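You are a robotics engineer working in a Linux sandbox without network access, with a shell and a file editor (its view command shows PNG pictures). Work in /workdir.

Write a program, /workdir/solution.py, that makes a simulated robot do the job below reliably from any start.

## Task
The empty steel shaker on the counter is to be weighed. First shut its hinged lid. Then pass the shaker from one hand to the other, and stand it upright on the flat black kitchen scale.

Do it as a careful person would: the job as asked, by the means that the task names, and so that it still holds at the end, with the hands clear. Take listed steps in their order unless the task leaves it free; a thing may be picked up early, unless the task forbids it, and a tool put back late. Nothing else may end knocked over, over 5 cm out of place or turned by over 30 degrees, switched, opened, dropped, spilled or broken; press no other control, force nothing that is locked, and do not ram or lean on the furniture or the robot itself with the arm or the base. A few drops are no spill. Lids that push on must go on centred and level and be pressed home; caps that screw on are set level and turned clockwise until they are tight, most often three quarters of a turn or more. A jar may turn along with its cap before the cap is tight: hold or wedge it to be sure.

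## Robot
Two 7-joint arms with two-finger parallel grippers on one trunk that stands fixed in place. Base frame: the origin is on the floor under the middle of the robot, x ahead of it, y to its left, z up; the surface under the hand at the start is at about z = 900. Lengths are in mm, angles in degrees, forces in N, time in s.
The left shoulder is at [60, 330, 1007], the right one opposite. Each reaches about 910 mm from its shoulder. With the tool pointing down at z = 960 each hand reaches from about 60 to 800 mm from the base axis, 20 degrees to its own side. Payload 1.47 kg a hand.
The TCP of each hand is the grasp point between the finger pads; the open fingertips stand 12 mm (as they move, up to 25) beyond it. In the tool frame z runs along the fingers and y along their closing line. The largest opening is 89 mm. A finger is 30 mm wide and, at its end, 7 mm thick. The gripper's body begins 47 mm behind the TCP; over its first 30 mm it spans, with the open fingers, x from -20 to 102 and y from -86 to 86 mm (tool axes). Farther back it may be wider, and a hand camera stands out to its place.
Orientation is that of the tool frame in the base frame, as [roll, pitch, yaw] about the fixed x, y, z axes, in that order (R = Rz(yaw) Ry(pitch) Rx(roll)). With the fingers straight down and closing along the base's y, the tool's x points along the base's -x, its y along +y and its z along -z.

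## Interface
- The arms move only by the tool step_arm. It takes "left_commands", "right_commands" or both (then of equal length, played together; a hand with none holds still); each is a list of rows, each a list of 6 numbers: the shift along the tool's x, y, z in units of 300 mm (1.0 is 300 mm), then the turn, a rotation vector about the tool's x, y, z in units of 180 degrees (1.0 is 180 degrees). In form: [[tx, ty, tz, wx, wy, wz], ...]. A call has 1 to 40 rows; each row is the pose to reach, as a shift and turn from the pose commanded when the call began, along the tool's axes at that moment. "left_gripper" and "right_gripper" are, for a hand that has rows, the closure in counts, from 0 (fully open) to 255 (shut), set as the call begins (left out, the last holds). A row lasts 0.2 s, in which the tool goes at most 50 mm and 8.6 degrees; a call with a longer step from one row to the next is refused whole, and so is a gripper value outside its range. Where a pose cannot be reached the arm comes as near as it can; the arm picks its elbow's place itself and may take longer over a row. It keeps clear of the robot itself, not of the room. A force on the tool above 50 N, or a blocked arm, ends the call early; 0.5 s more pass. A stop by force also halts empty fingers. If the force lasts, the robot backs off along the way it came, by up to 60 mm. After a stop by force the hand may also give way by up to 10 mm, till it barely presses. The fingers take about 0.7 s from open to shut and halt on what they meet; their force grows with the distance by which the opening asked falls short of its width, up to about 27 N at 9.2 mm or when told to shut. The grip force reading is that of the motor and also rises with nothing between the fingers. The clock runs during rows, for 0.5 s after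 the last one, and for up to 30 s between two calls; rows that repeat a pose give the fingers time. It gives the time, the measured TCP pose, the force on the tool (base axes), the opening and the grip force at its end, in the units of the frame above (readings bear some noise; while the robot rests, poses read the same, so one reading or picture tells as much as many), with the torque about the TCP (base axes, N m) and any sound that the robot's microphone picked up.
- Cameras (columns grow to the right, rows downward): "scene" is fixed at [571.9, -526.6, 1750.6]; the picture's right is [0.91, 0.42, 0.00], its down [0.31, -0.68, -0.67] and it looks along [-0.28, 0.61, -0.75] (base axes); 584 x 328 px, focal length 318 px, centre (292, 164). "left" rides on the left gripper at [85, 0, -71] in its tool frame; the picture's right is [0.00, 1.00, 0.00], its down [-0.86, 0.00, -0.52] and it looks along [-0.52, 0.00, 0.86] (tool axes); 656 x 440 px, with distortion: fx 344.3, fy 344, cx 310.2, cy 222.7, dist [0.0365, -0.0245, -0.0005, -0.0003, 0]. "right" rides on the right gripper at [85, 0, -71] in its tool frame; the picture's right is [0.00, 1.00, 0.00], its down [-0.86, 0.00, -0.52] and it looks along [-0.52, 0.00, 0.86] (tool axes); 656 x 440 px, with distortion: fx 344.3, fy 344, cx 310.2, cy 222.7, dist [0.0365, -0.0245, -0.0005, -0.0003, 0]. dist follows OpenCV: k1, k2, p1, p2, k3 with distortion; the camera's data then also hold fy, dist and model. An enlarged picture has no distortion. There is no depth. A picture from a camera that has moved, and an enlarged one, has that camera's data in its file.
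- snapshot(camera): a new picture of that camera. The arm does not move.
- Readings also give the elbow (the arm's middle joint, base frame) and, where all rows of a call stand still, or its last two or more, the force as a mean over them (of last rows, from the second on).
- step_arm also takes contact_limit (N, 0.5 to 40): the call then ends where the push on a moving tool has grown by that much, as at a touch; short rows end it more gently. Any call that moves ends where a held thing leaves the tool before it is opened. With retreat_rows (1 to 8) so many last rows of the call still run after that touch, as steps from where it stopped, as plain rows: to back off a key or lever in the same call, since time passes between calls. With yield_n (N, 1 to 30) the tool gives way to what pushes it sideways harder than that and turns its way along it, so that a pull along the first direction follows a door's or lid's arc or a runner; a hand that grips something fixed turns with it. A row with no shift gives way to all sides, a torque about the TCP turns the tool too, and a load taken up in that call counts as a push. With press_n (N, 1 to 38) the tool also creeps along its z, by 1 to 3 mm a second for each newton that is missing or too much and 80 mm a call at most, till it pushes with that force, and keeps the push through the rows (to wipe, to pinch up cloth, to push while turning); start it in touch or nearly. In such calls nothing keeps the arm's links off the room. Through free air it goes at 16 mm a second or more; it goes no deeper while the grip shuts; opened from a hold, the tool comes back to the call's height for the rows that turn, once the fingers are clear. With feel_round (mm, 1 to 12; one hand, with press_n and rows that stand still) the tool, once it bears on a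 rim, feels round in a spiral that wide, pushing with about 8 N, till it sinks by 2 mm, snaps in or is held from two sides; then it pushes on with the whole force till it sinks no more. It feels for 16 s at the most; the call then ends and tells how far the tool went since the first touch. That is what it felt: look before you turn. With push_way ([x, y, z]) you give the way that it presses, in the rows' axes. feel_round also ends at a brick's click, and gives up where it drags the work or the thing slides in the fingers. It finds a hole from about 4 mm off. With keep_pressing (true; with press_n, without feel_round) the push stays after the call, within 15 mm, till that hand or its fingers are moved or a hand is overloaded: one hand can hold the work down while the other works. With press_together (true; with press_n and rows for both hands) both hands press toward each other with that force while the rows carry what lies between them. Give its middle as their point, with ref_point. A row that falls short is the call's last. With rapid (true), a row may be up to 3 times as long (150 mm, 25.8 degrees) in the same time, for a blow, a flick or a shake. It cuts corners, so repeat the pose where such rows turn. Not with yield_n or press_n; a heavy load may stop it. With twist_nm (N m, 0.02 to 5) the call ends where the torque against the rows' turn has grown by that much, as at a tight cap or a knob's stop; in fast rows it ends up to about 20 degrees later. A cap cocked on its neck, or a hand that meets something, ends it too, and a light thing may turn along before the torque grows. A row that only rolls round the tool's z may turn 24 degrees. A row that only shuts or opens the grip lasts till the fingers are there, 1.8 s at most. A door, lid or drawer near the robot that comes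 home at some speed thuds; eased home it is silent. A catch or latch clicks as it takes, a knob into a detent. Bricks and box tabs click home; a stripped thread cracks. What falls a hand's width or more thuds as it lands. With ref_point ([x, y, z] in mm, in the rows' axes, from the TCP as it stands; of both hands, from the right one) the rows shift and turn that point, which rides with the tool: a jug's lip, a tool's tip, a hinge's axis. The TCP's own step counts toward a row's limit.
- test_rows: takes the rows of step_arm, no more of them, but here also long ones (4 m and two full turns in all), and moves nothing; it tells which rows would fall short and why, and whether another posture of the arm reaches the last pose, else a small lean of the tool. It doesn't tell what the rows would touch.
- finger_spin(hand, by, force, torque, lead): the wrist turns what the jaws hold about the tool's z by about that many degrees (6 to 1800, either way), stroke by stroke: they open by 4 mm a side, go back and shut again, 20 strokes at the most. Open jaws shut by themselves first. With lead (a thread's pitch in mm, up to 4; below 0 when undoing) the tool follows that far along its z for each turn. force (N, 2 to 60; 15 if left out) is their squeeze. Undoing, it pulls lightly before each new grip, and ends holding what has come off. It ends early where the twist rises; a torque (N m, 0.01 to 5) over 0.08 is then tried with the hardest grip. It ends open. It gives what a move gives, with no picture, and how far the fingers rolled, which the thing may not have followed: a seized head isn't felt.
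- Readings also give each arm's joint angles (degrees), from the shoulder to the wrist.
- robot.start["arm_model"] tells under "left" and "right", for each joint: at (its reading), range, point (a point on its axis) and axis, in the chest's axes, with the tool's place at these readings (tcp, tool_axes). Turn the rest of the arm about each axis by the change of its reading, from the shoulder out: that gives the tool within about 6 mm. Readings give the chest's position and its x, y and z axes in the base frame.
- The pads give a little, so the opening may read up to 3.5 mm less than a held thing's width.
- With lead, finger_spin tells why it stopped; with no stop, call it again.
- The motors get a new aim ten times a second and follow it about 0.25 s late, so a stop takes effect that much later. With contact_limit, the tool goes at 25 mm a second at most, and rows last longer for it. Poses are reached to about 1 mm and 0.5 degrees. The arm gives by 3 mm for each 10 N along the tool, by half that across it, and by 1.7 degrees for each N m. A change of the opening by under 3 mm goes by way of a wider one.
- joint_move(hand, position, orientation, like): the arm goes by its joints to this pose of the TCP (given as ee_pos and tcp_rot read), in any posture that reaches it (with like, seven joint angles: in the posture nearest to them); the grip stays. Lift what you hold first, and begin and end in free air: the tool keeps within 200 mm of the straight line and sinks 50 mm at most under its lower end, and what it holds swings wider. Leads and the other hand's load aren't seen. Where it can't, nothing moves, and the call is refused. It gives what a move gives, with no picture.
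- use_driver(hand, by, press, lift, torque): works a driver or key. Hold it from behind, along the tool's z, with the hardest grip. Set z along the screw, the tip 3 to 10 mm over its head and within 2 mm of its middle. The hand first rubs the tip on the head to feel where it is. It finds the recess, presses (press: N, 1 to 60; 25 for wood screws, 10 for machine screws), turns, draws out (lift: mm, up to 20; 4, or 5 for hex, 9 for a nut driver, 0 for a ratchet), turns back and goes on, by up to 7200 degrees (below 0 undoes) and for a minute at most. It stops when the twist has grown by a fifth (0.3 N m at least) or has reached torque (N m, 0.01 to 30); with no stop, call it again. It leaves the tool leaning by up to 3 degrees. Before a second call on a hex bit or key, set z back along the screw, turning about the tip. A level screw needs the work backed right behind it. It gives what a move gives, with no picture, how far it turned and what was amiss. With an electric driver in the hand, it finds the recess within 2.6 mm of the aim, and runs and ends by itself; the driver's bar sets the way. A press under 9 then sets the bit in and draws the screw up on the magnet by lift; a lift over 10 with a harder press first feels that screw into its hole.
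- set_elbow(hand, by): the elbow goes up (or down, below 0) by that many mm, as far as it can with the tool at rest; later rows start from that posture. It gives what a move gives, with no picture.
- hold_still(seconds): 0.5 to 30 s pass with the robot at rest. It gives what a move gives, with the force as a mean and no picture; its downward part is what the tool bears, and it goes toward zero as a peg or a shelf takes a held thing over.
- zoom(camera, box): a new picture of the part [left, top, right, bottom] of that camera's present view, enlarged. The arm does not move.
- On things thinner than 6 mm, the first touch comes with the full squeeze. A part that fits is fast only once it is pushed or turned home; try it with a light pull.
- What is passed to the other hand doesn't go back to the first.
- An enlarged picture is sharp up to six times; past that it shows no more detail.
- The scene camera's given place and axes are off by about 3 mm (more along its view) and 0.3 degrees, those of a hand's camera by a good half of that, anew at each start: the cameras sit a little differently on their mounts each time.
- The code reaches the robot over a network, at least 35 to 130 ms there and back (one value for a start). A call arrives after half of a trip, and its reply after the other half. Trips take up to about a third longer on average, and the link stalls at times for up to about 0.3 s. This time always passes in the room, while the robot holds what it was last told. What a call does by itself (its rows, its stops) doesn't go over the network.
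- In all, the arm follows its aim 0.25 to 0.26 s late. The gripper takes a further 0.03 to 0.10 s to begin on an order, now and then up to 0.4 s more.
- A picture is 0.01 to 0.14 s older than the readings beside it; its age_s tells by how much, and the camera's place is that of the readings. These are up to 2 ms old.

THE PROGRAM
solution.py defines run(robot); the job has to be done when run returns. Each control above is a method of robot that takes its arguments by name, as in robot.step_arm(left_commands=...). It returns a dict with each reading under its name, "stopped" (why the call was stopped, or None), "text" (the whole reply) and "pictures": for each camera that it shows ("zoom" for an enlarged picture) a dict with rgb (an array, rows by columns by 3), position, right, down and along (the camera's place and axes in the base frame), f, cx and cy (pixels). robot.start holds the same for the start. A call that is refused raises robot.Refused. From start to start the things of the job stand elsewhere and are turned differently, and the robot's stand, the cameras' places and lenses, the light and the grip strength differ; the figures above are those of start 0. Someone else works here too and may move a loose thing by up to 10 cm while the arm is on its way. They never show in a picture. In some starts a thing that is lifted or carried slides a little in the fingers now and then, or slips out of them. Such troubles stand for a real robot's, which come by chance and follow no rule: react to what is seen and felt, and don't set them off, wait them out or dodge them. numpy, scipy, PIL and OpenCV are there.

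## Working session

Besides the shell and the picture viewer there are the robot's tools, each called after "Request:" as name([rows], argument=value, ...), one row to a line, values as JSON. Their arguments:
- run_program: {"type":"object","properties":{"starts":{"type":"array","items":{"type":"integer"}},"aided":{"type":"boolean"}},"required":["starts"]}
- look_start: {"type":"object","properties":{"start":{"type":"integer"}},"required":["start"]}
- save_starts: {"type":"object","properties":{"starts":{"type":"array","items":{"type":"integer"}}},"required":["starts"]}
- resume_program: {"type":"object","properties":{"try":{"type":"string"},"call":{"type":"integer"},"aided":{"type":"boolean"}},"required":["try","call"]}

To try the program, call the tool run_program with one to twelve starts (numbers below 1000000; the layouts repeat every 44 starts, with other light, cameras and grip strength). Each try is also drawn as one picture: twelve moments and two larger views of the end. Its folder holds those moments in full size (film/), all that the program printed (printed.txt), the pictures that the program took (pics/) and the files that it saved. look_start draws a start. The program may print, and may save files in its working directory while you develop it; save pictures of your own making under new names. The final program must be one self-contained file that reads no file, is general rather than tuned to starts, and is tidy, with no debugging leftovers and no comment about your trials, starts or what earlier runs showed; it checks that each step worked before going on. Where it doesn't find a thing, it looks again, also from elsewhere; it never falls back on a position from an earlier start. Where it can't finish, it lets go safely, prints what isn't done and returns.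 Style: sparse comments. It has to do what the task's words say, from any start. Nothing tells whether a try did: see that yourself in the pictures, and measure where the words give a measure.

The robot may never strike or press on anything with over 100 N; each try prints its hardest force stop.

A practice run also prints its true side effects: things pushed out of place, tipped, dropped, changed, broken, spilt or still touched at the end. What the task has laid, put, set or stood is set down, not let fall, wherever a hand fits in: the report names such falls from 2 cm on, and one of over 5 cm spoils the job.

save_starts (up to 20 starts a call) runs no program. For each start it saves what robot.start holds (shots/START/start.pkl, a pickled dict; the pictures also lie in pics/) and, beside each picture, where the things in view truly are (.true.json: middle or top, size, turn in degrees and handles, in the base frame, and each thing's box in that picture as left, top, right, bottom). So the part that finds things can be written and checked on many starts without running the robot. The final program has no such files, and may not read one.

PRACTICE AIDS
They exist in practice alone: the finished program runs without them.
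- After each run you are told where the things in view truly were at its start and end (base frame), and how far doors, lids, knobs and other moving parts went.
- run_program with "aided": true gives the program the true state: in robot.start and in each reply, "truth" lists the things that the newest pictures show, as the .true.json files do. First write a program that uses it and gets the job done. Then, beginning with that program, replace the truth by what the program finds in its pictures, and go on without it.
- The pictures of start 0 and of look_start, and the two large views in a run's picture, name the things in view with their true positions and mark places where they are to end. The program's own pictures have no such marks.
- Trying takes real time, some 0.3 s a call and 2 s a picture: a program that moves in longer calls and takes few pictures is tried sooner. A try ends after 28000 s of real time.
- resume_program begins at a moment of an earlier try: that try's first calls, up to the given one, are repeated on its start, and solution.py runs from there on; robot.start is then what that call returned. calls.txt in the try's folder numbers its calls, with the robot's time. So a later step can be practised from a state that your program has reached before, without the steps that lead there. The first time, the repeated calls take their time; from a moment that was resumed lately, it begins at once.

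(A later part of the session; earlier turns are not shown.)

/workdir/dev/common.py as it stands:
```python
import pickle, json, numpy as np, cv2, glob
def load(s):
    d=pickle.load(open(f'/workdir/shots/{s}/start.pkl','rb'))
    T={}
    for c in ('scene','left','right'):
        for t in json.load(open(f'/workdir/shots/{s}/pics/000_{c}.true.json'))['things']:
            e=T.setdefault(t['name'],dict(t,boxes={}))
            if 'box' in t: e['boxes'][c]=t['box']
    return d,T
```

View /workdir/dev/m0.jpg

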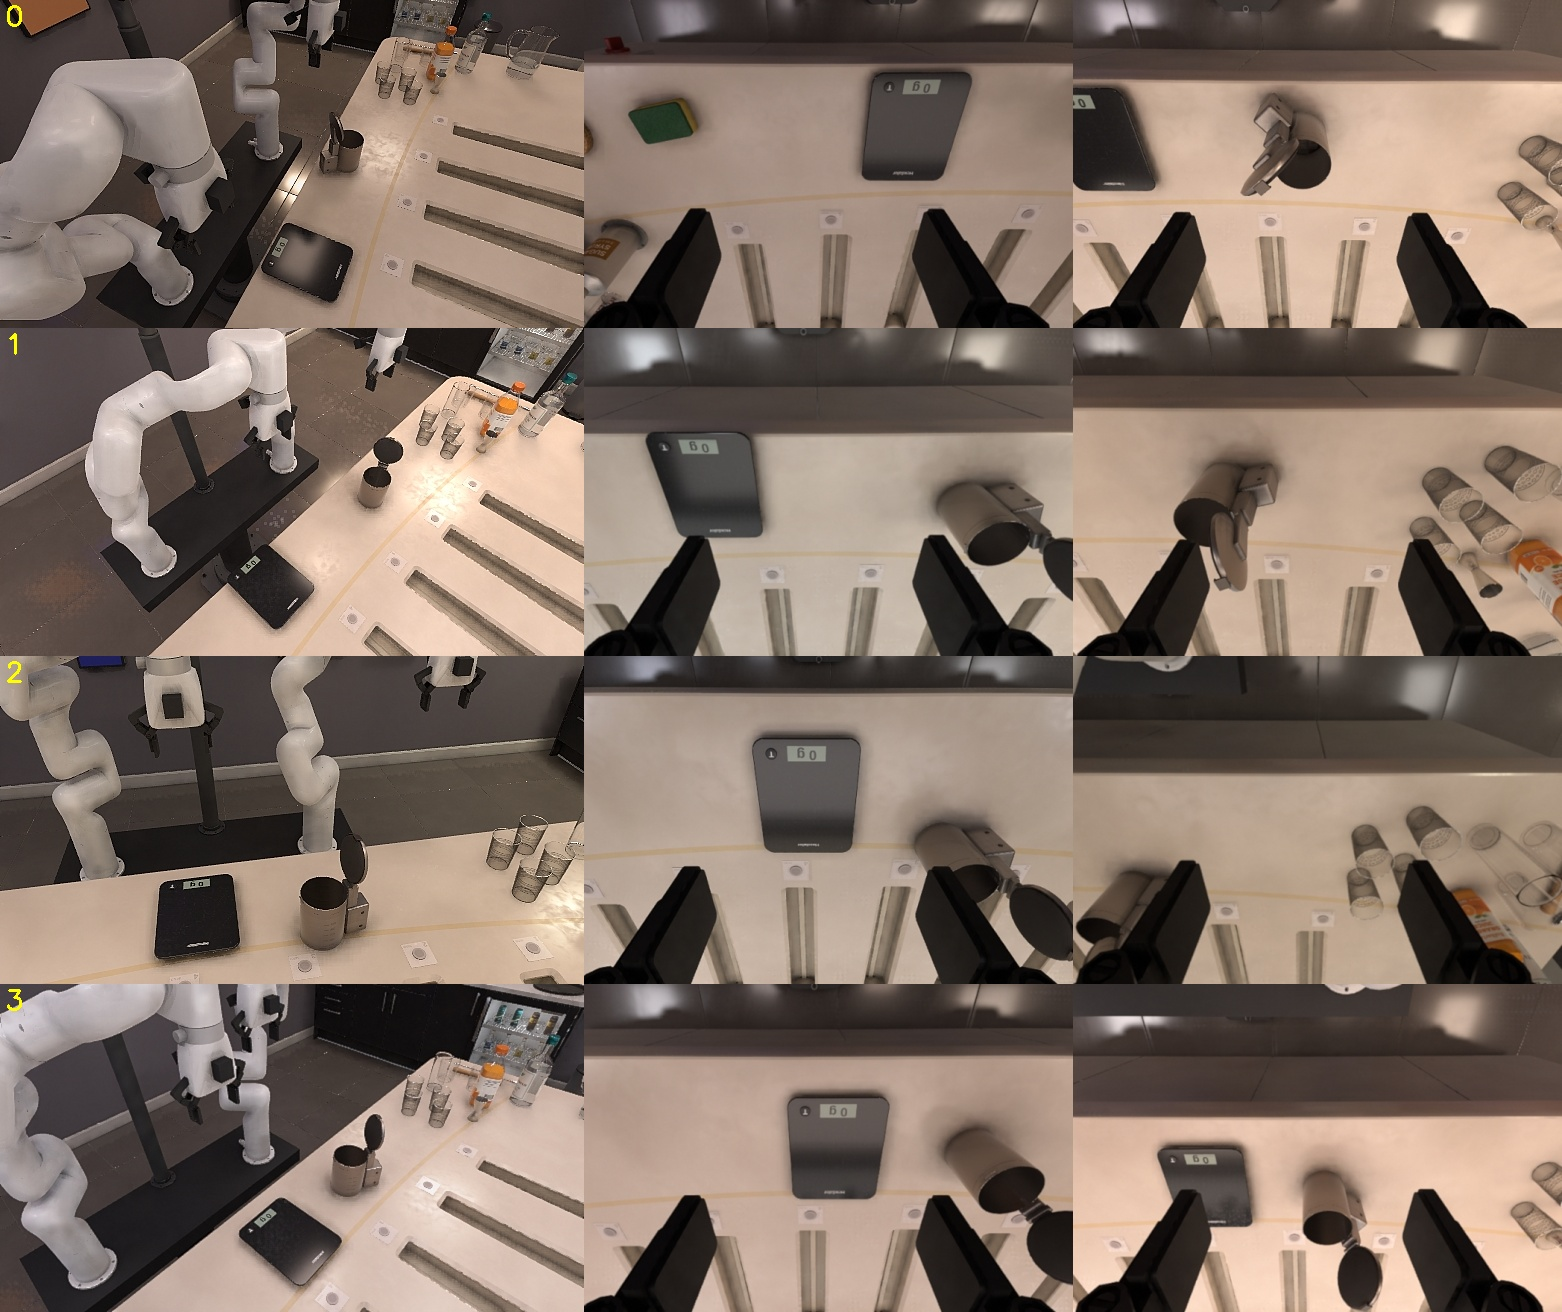

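View /workdir/dev/m2.jpg

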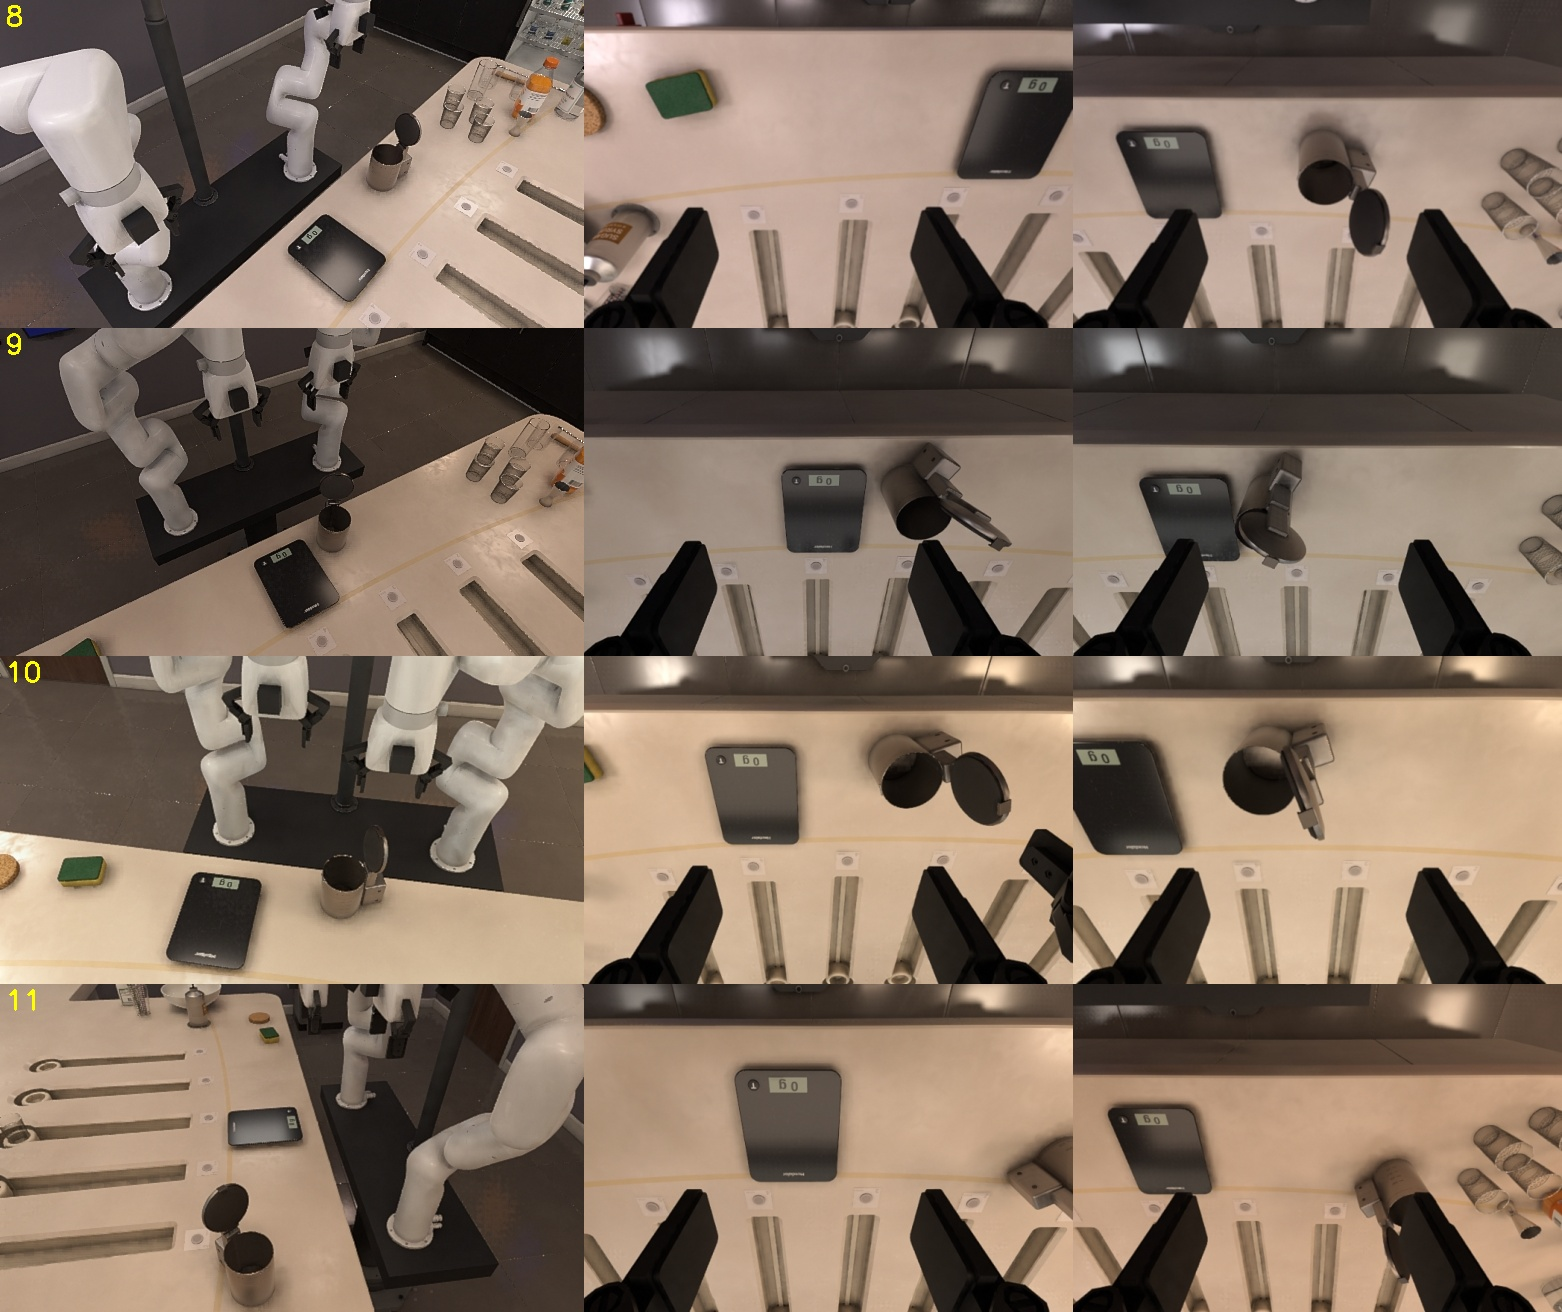

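```bash
cd /workdir/dev; python3 -c "
from common import *
for s in (8,1,4):
    d,T=load(s)
    for k,v in T.items():
        if 'shaker' not in k: print(s,v)
for s in range(0,32,3):
    d,T=load(s)
    for c in ('scene','left','right'):
        p=d['pictures'][c]; print(s,c,p['rgb'].shape,p['f'],p['cx'],p['cy'],p.get('dist'),end=' | ')
    print()
"
cat > /workdir/solution.py <<'EOF'
import numpy as np, pickle
from scipy.spatial.transform import Rotation as Rot

def run(robot):
    st = robot.start
    T = {t['name']: t for t in st['truth']}
    sh = T['steel shaker']
    c = np.array(sh['centre']); yaw = np.radians(sh['yaw'])
    out = []
    cam = np.array([85, 0, -71.]); along = np.array([-0.5175, 0, 0.8557])
    for hand, az, el, dist, tz in [('left', 0, 89, 300, 1000), ('left', 180, 35, 290, 1020), ('left', 135, 35, 290, 1020), ('left', 90, 35, 290, 1020), ('left', 180, 89, 400, 1000), ('right', -135, 35, 290, 1020), ('right', -90, 32, 290, 1000), ('right', -45, 35, 290, 1020)]:
        if el == 89: az = 180
        a, e = np.radians(az), np.radians(el)
        v = -np.array([np.cos(a)*np.cos(e), np.sin(a)*np.cos(e), np.sin(e)])
        tgt = np.array([c[0], c[1], tz])
        if el == 89:
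            R = Rot.from_euler('xyz', [180, 0, 180], degrees=True).as_matrix()
            p = tgt + [0, 0, dist] - R @ cam
        else:
            e2 = e - np.radians(25)
            z = -np.array([np.cos(a)*np.cos(e2), np.sin(a)*np.cos(e2), np.sin(e2)])
            y = np.cross(z, [0, 0, 1.]); y /= np.linalg.norm(y)
            x = np.cross(y, z)
            R = np.c_[x, y, z]
            p = tgt - v*dist - R @ cam
        try:
            r = robot.joint_move(hand=hand, position=list(p + [0, 0, 100]), orientation=list(Rot.from_matrix(R).as_euler('xyz', degrees=True)))
            rows = [list(R.T @ [0, 0, -25.*k] / 300) + [0, 0, 0] for k in (1, 2, 3, 4, 4)]
            r = robot.step_arm(**{hand + '_commands': rows})
            print(list(r.keys()), list(r['pictures']))
            print(r['text'])
            s = robot.snapshot(camera=hand)
            z = robot.zoom(camera=hand, box=[160, 20, 480, 420])
            out.append((s['pictures'][hand], z['pictures']['zoom']))
            rows = [list(R.T @ [0, 0, 40.*k] / 300) + [0, 0, 0] for k in (1, 2, 3, 4, 4)]
            r = robot.step_arm(**{hand + '_commands': rows})
        except robot.Refused as ex:
            print('refused', hand, az, ex)
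    pickle.dump((T, out), open('views.pkl', 'wb'))
EOF
```

```text
8 {'name': 'kitchen scale pan', 'top': [458.0, 53.0, 918.0], 'size': [146.0, 140.0], 'yaw': -90.0, 'boxes': {}}
8 {'name': 'sponge', 'centre': [370.0, -560.0, 916.0], 'corners': [[409.0, -598.0, 903.0], [390.0, -510.0, 903.0], [331.0, -522.0, 903.0], [350.0, -610.0, 929.0]], 'top_z': 932.0, 'boxes': {'right': [82, 92, 179, 160]}}
1 {'name': 'kitchen scale pan', 'top': [491.0, -150.0, 918.0], 'size': [146.0, 140.0], 'yaw': -90.0, 'boxes': {}}
1 {'name': 'kitchen scale tare button', 'centre': [387.0, -205.0, 919.0], 'handles': [[387.0, -205.0, 921.0]], 'moves': 'slides', 'axis': [0.0, 0.0, -1.0], 'now': -0.0, 'shut_open': [0.0, 2.0], 'box': [234, 246, 240, 252], 'boxes': {'scene': [234, 246, 240, 252], 'right': [100, 152, 117, 167]}}
1 {'name': 'kitchen scale', 'centre': [473.0, -150.0, 909.0], 'size': [170.0, 220.0, 18.0], 'yaw': -90.0, 'tilt': 0, 'foot_top_z': [900.0, 918.0], 'box': [227, 216, 314, 302], 'boxes': {'scene': [227, 216, 314, 302], 'right': [83, 139, 240, 282]}}
1 {'name': 'plastic cup', 'centre': [500.0, 710.0, 944.0], 'size': [66.0, 66.0, 88.0], 'yaw': -90.0, 'tilt': 0, 'foot_top_z': [900.0, 988.0], 'box': [416, 92, 438, 118], 'boxes': {'scene': [416, 92, 438, 118], 'left': [468, 186, 551, 261]}}
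4 {'name': 'kitchen scale pan', 'top': [508.0, -143.0, 918.0], 'size': [146.0, 140.0], 'yaw': -90.0, 'boxes': {}}
4 {'name': 'kitchen scale', 'centre': [490.0, -143.0, 909.0], 'size': [170.0, 220.0, 18.0], 'yaw': -90.0, 'tilt': 0, 'foot_top_z': [900.0, 918.0], 'box': [226, 212, 328, 302], 'boxes': {'scene': [226, 212, 328, 302], 'left': [-43, 148, 124, 287], 'right': [144, 20, 308, 211]}}
4 {'name': 'kitchen scale tare button', 'centre': [404.0, -198.0, 919.0], 'handles': [[404.0, -198.0, 921.0]], 'moves': 'slides', 'axis': [0.0, 0.0, -1.0], 'now': -0.0, 'shut_open': [0.0, 2.0], 'box': [235, 238, 242, 244], 'boxes': {'scene': [235, 238, 242, 244], 'left': [-40, 161, -23, 175], 'right': [164, 38, 182, 58]}}
4 {'name': 'lane four send button', 'centre': [661.0, -12.0, 902.0], 'handles': [[661.0, -12.0, 903.0]], 'moves': 'slides', 'axis': [0.0, 0.0, -1.0], 'now': -0.0, 'shut_open': [0.0, 2.0], 'box': [357, 266, 368, 276], 'boxes': {'scene': [357, 266, 368, 276], 'left': [171, 303, 178, 314], 'right': [331, 234, 349, 249]}}
0 scene (328, 584, 3) 318.1 292.0 164.0 None | 0 left (440, 656, 3) 344.3 310.2 222.7 [ 0.0365 -0.0245 -0.0005 -0.0003  0.    ] | 0 right (440, 656, 3) 344.3 310.2 222.7 [ 0.0365 -0.0245 -0.0005 -0.0003  0.    ] | 
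3 scene (328, 584, 3) 336.1 292.0 164.0 None | 3 left (440, 656, 3) 344.3 310.2 222.7 [ 0.0365 -0.0245 -0.0005 -0.0003  0.    ] | 3 right (440, 656, 3) 344.3 310.2 222.7 [ 0.0365 -0.0245 -0.0005 -0.0003  0.    ] | 
6 scene (328, 584, 3) 328.4 292.0 164.0 None | 6 left (440, 656, 3) 344.3 310.2 222.7 [ 0.0365 -0.0245 -0.0005 -0.0003  0.    ] | 6 right (440, 656, 3) 344.3 310.2 222.7 [ 0.0365 -0.0245 -0.0005 -0.0003  0.    ] | 
9 scene (328, 584, 3) 321.1 292.0 164.0 None | 9 left (440, 656, 3) 344.3 310.2 222.7 [ 0.0365 -0.0245 -0.0005 -0.0003  0.    ] | 9 right (440, 656, 3) 344.3 310.2 222.7 [ 0.0365 -0.0245 -0.0005 -0.0003  0.    ] | 
12 scene (328, 584, 3) 450.6 292.0 164.0 None | 12 left (440, 656, 3) 344.3 310.2 222.7 [ 0.0365 -0.0245 -0.0005 -0.0003  0.    ] | 12 right (440, 656, 3) 344.3 310.2 222.7 [ 0.0365 -0.0245 -0.0005 -0.0003  0.    ] | 
15 scene (328, 584, 3) 408.4 292.0 164.0 None | 15 left (440, 656, 3) 344.3 310.2 222.7 [ 0.0365 -0.0245 -0.0005 -0.0003  0.    ] | 15 right (440, 656, 3) 344.3 310.2 222.7 [ 0.0365 -0.0245 -0.0005 -0.0003  0.    ] | 
18 scene (328, 584, 3) 355.8 292.0 164.0 None | 18 left (440, 656, 3) 344.3 310.2 222.7 [ 0.0365 -0.0245 -0.0005 -0.0003  0.    ] | 18 right (440, 656, 3) 344.3 310.2 222.7 [ 0.0365 -0.0245 -0.0005 -0.0003  0.    ] | 
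21 scene (328, 584, 3) 447.8 292.0 164.0 None | 21 left (440, 656, 3) 344.3 310.2 222.7 [ 0.0365 -0.0245 -0.0005 -0.0003  0.    ] | 21 right (440, 656, 3) 344.3 310.2 222.7 [ 0.0365 -0.0245 -0.0005 -0.0003  0.    ] | 
24 scene (328, 584, 3) 450.6 292.0 164.0 None | 24 left (440, 656, 3) 344.3 310.2 222.7 [ 0.0365 -0.0245 -0.0005 -0.0003  0.    ] | 24 right (440, 656, 3) 344.3 310.2 222.7 [ 0.0365 -0.0245 -0.0005 -0.0003  0.    ] | 
27 scene (328, 584, 3) 301.5 292.0 164.0 None | 27 left (440, 656, 3) 344.3 310.2 222.7 [ 0.0365 -0.0245 -0.0005 -0.0003  0.    ] | 27 right (440, 656, 3) 344.3 310.2 222.7 [ 0.0365 -0.0245 -0.0005 -0.0003  0.    ] | 
30 scene (328, 584, 3) 319.6 292.0 164.0 None | 30 left (440, 656, 3) 344.3 310.2 222.7 [ 0.0365 -0.0245 -0.0005 -0.0003  0.    ] | 30 right (440, 656, 3) 344.3 310.2 222.7 [ 0.0365 -0.0245 -0.0005 -0.0003  0.    ] | 
```

Request:
run_program(starts=[6], aided=true)

```text
start 6: the program ran to its end; ended at 36 s after 28 calls; force stops 0; side effects: none; picture: runs/004_start6/film.png
truly, at the start (base frame, mm): shaker lid middle [449.0, 235.0, 1088.0], turned to 100.0 degrees (shut 0.0, open 100.0); steel shaker middle [483.0, 231.0, 965.0], turned 174.0 degrees; kitchen scale pan top [508.0, -223.0, 918.0], turned -90.0 degrees; kitchen scale tare button middle [404.0, -278.0, 919.0], slid to -0.0 (shut 0.0, open 2.0); kitchen scale middle [490.0, -223.0, 909.0], turned -90.0 degrees
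truly, at the end (base frame, mm): shaker lid middle [449.0, 235.0, 1088.0], turned to 100.0 degrees (shut 0.0, open 100.0); steel shaker middle [483.0, 231.0, 965.0], turned 174.0 degrees; kitchen scale pan top [508.0, -223.0, 918.0], turned -90.0 degrees; lane four send button middle [661.0, -12.0, 902.0], slid to -0.0 (shut 0.0, open 2.0); lane two send button middle [671.0, 452.0, 902.0], slid to -0.0 (shut 0.0, open 2.0); lane three send button middle [657.0, 220.0, 902.0], slid to -0.0 (shut 0.0, open 2.0); kitchen scale middle [490.0, -223.0, 909.0], turned -90.0 degrees; kitchen scale tare button middle [404.0, -278.0, 919.0], slid to -0.0 (shut 0.0, open 2.0)
truly, parts that move: shaker lid turns from 0 (shut) to 100 (open) degrees: 100 at the start, 100 to 100 on the way, 100 at the end; kitchen scale tare button slides from 0 (shut) to 2 (open) mm: -0 at the start, -0 to -0 on the way, -0 at the end; lane three send button slides from 0 (shut) to 2 (open) mm: -0 at the start, -0 to -0 on the way, -0 at the end; lane two send button slides from 0 (shut) to 2 (open) mm: -0 at the start, -0 to -0 on the way, -0 at the end; lane one send button slides from 0 (shut) to 2 (open) mm: -0 at the start, -0 to -0 on the way, -0 at the end; lane four send button slides from 0 (shut) to 2 (open) mm: -0 at the start, -0 to -0 on the way, -0 at the end; lane five send button slides from 0 (shut) to 2 (open) mm: -0 at the start, -0 to -0 on the way, -0 at the end
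there; nothing moved
['stopped', 'text', 'time_s', 'left_ee_pos', 'left_tcp_rot', 'left_contact_force', 'left_wrist_torque', 'left_grip_width', 'left_grip_force', 'left_joint angles', 'left_elbow', 'right_ee_pos', 'right_tcp_rot', 'right_contact_force', 'right_wrist_torque', 'right_grip_width', 'right_grip_force', 'right_joint angles', 'right_elbow', "right joints allow a turn about the tool's z of", 'chest position', 'chest axes', 'truth', 'pictures'] []
time_s: 27.8
left_ee_pos: [482.4, 411.5, 1249.0]
left_tcp_rot: [179.9, -80.1, -89.8]
left_contact_force: [0.5, -0.4, -0.4]
left_wrist_torque: [-0.01, -0.04, -0.04]
left_grip_width: 88.9
left_grip_force: 0.0
left_joint angles: [-51.9, 14.9, 11.6, 82.2, 68.8, 127.7, -106.7]
left_elbow: [145.3, 424.2, 1277.7]
right_ee_pos: [351.8, 101.4, 1091.9]
right_tcp_rot: [179.1, -80.0, 46.0]
right_contact_force: [-0.5, -0.5, 0.4]
right_wrist_torque: [0.0, 0.02, -0.02]
right_grip_width: 88.7
right_grip_force: 0.1
right_joint angles: [129.8, -52.7, -61.5, 146.6, -137.5, 53.1, 104.0]
right_elbow: [233.7, -467.0, 1206.5]
right joints allow a turn about the tool's z of: [110.0, -360.0]
chest position: [0.1, -0.1, 1007.0]
chest axes: [[1.0, 0.0, 0.0], [0.0, 1.0, 0.0], [0.0, 0.0, 1.0]]
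['stopped', 'text', 'time_s', 'left_ee_pos', 'left_tcp_rot', 'left_contact_force', 'left_wrist_torque', 'left_grip_width', 'left_grip_force', 'left_joint angles', 'left_elbow', 'right_ee_pos', 'right_tcp_rot', 'right_contact_force', 'right_wrist_torque', 'right_grip_width', 'right_grip_force', 'right_joint angles', 'right_elbow', "right joints allow a turn about the tool's z of", 'chest position', 'chest axes', 'truth', 'pictures'] []
time_s: 33.8
left_ee_pos: [482.4, 411.6, 1248.9]
left_tcp_rot: [179.8, -80.1, -89.8]
left_contact_force: [0.3, 0.0, 0.2]
left_wrist_torque: [0.02, 0.02, 0.01]
left_grip_width: 88.9
left_grip_force: 0.0
left_joint angles: [-51.9, 14.9, 11.6, 82.2, 68.8, 127.7, -106.7]
left_elbow: [145.3, 424.2, 1277.7]
right_ee_pos: [482.6, 46.9, 1061.6]
right_tcp_rot: [-179.9, -82.9, 89.8]
right_contact_force: [0.7, -1.1, 0.3]
right_wrist_torque: [0.01, 0.01, 0.01]
right_grip_width: 88.7
right_grip_force: 0.0
right_joint angles: [144.7, -62.8, -103.7, 98.2, -143.3, -34.5, 72.3]
right_elbow: [304.9, -442.9, 1130.7]
right joints allow a turn about the tool's z of: [130.0, -270.0]
chest position: [0.1, -0.1, 1007.0]
chest axes: [[1.0, 0.0, 0.0], [0.0, 1.0, 0.0], [0.0, 0.0, 1.0]]
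refused right -45 it found no way there; nothing moved
```

```bash
cd /workdir/runs/004_start6; ls . pics film; grep -n refused printed.txt; cat calls.txt | cut -c1-150; python3 -c "
import pickle,cv2,numpy as np
T,out=pickle.load(open('views.pkl','rb'))
ims=[]
for s,z in out:
    print(z['rgb'].shape,{k:v for k,v in z.items() if k!='rgb'})
    ims.append(cv2.resize(z['rgb'],(520,650)))
while len(ims)%3: ims.append(ims[0]*0)
cv2.imwrite('/workdir/dev/v.jpg',np.vstack([np.hstack(ims[i:i+3]) for i in range(0,len(ims),3)])[...,::-1])
" | cut -c1-330
```

```text
.:
calls.txt
film
film.png
pics
printed.txt
solution.py
views.pkl

film:
00_0s.png
01_6s.png
02_6s.png
03_12s.png
04_12s.png
05_17s.png
06_17s.png
07_26s.png
08_26s.png
09_32s.png
10_32s.png
11_36s.png

pics:
000_left.json
000_left.png
000_right.json
000_right.png
000_scene.json
000_scene.png
005_left.json
005_left.png
006_zoom.json
006_zoom.png
011_left.json
011_left.png
012_zoom.json
012_zoom.png
017_left.json
017_left.png
018_zoom.json
018_zoom.png
024_right.json
024_right.png
025_zoom.json
025_zoom.png
030_right.json
030_right.png
031_zoom.json
031_zoom.png
1:refused left 180 it found no way there; nothing moved
65:refused left 180 it found no way there; nothing moved
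108:refused right -45 it found no way there; nothing moved
1 4.6 s joint_move
2 6.2 s step_arm
3 6.3 s snapshot
4 6.4 s zoom
5 8.0 s step_arm
6 11.9 s joint_move
7 13.5 s step_arm
8 13.6 s snapshot
9 13.7 s zoom
10 15.3 s step_arm
11 17.4 s joint_move
12 19.0 s step_arm
13 19.1 s snapshot
14 19.2 s zoom
15 20.9 s step_arm
16 26.1 s joint_move
17 27.8 s step_arm
18 27.9 s snapshot
19 28.0 s zoom
20 29.6 s step_arm
21 32.2 s joint_move
22 33.8 s step_arm
23 33.9 s snapshot
24 34.1 s zoom
25 35.7 s step_arm
(444, 656, 3) {'position': array([ 245.2,  233.4, 1185.2]), 'right': array([-2.8e-03, -1.0e+00, -2.0e-04]), 'down': array([-0.6595,  0.002 , -0.7517]), 'along': array([ 0.7517, -0.0019, -0.6595]), 'f': 385.2, 'cx': 317.0, 'cy': 224.5, 'age_s': 0.022}
(444, 656, 3) {'position': array([ 315.3,  397.3, 1186.6]), 'right': array([-0.7084, -0.7058, -0.0025]), 'down': array([-0.4634,  0.4678, -0.7526]), 'along': array([ 0.5323, -0.532 , -0.6585]), 'f': 385.2, 'cx': 317.0, 'cy': 224.5, 'age_s': 0.022}
(444, 656, 3) {'position': array([ 483.5,  468.6, 1186.9]), 'right': array([-1.e+00,  2.e-04,  8.e-04]), 'down': array([-5.000e-04,  6.558e-01, -7.550e-01]), 'along': array([-7.000e-04, -7.550e-01, -6.558e-01]), 'f': 385.2, 'cx': 317.0, 'cy': 224.5, 'age_s': 0.018}
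(444, 656, 3) {'position': array([ 312.7,   62.7, 1189.6]), 'right': array([ 0.7082, -0.706 ,  0.0029]), 'down': array([-0.4628, -0.4675, -0.7532]), 'along': array([ 0.5331,  0.532 , -0.6578]), 'f': 385.2, 'cx': 317.0, 'cy': 224.5, 'age_s': 0.037}
(444, 656, 3) {'position': array([ 482.2,  -13.1, 1155.8]), 'right': array([ 1.0e+00, -2.5e-03,  4.0e-04]), 'down': array([-0.0013, -0.6199, -0.7847]), 'along': array([ 0.0022,  0.7847, -0.6199]), 'f': 385.2, 'cx': 317.0, 'cy': 224.5, 'age_s': 0.043}
```

View /workdir/dev/v.jpg

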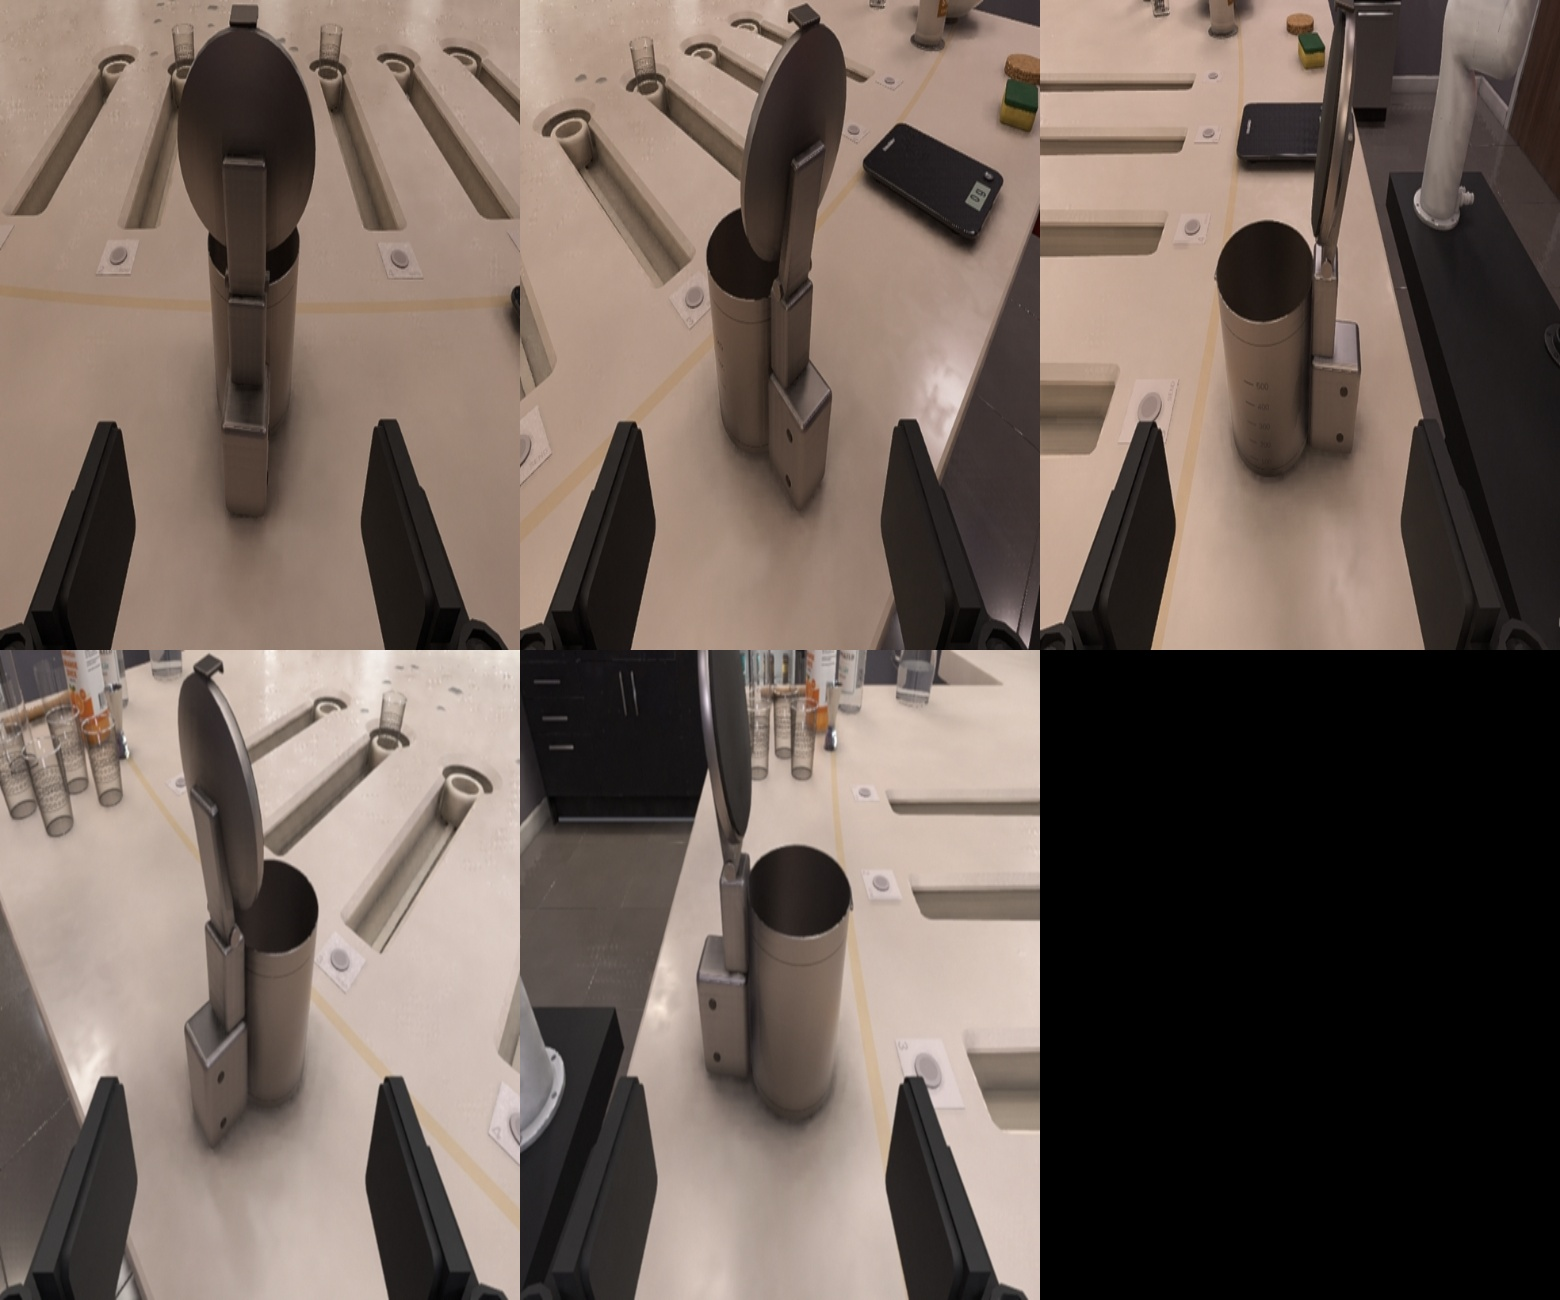

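View /workdir/runs/004_start6/film.png

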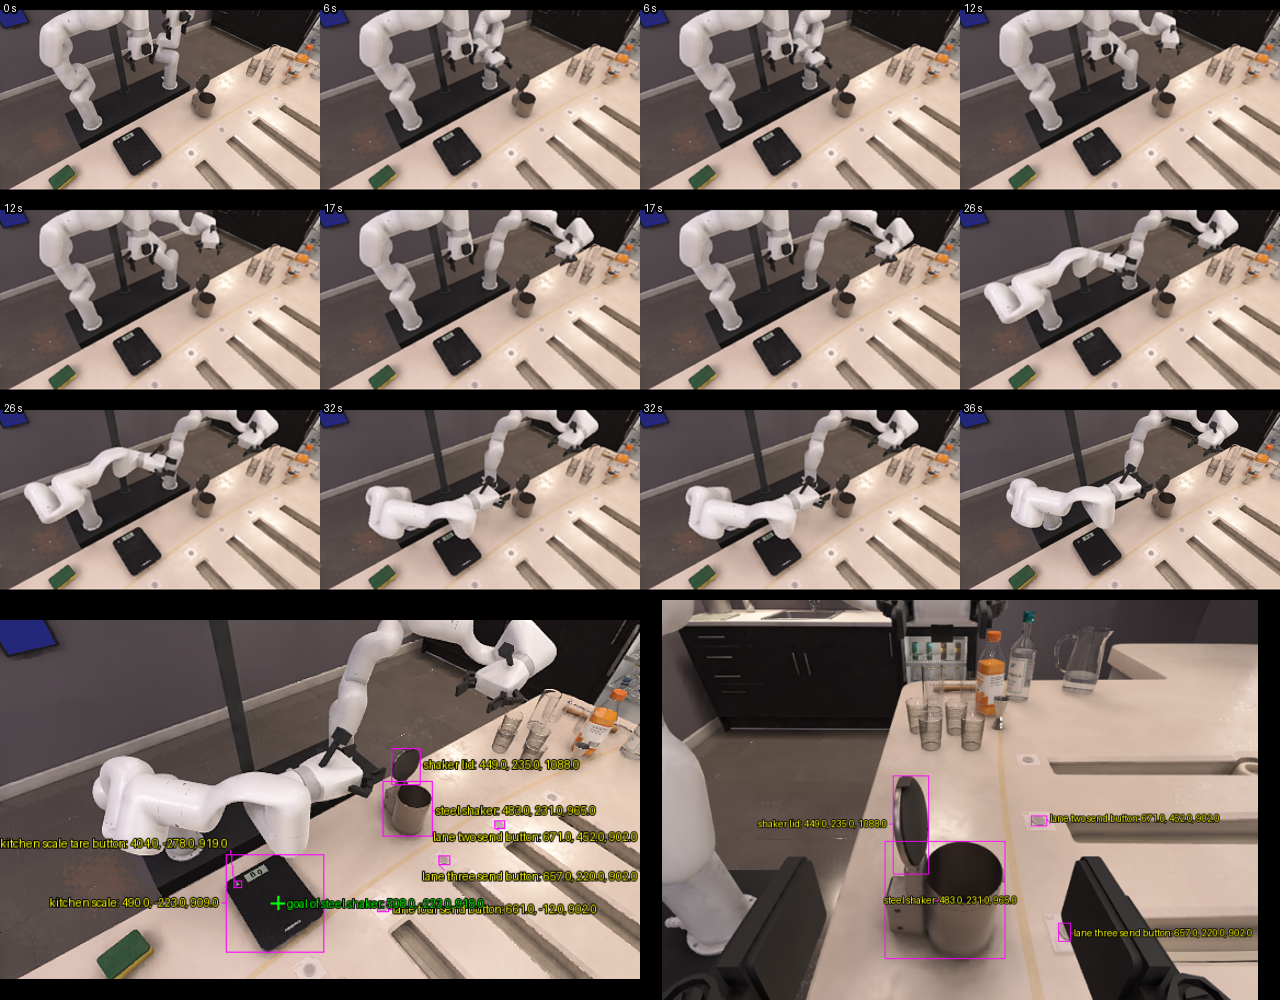

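```bash
cd /workdir/dev; cp ../runs/004_start6/views.pkl views6.pkl; cat > ortho.py <<'EOF'
import pickle,cv2,numpy as np
T,out=pickle.load(open('views6.pkl','rb'))
print(T['shaker lid'],T['steel shaker'])
sh=T['steel shaker'];yaw=np.radians(sh['yaw']);u=np.array([np.cos(yaw),np.sin(yaw),0]);v=np.array([-u[1],u[0],0]);w=np.array([0,0,1.])
c=np.array(sh['centre']);c[2]=900;c-=26*u
def proj(p,X):
    d=X-p['position'];z=d@p['along']
    return np.stack([p['cx']+p['f']*(d@p['right'])/z,p['cy']+p['f']*(d@p['down'])/z],-1)
def plane(p,o,a,b,ra,rb,k=4):
    A,B=np.meshgrid(np.arange(ra[0],ra[1],1/k),np.arange(rb[1],rb[0],-1/k))
    uv=proj(p,o+A[...,None]*a+B[...,None]*b).astype(np.float32)-0.5
    im=cv2.remap(p['rgb'],uv[...,0],uv[...,1],cv2.INTER_CUBIC)
    im=(255*(im/255.)**0.7).astype(np.uint8)
    for x in range(ra[0],ra[1],10):
        for y in range(rb[0],rb[1],10):
            cv2.circle(im,(int((x-ra[0])*k),int((rb[1]-y)*k)),1,(0,255,0),-1)
        if x%20==0: cv2.putText(im,str(x),(int((x-ra[0])*k)-8,12),0,0.4,(255,255,0),1)
    for y in range(rb[0],rb[1],20): cv2.putText(im,str(y),(0,int((rb[1]-y)*k)+4),0,0.4,(255,255,0),1)
    return im
ims=[plane(out[4][1],c+15*v,u,w,(-60,110),(-20,250)),plane(out[2][1],c-15*v,u,w,(20,110),(-20,250)),plane(out[0][1],c+98*u,v,w,(-50,50),(-20,250))]
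cv2.imwrite('v.jpg',np.hstack(ims)[...,::-1])
EOF
python3 ortho.py
```

```text
{'name': 'shaker lid', 'centre': [449.0, 235.0, 1088.0], 'handles': [[441.0, 236.0, 1140.0]], 'moves': 'turns', 'axis': [-0.1, -1.0, 0.0], 'pivot': [450.0, 235.0, 1035.0], 'now': 100.0, 'shut_open': [0.0, 100.0]} {'name': 'steel shaker', 'centre': [483.0, 231.0, 965.0], 'size': [144.0, 92.0, 130.0], 'yaw': 174.0, 'tilt': 0, 'foot_top_z': [900.0, 1030.0]}
```

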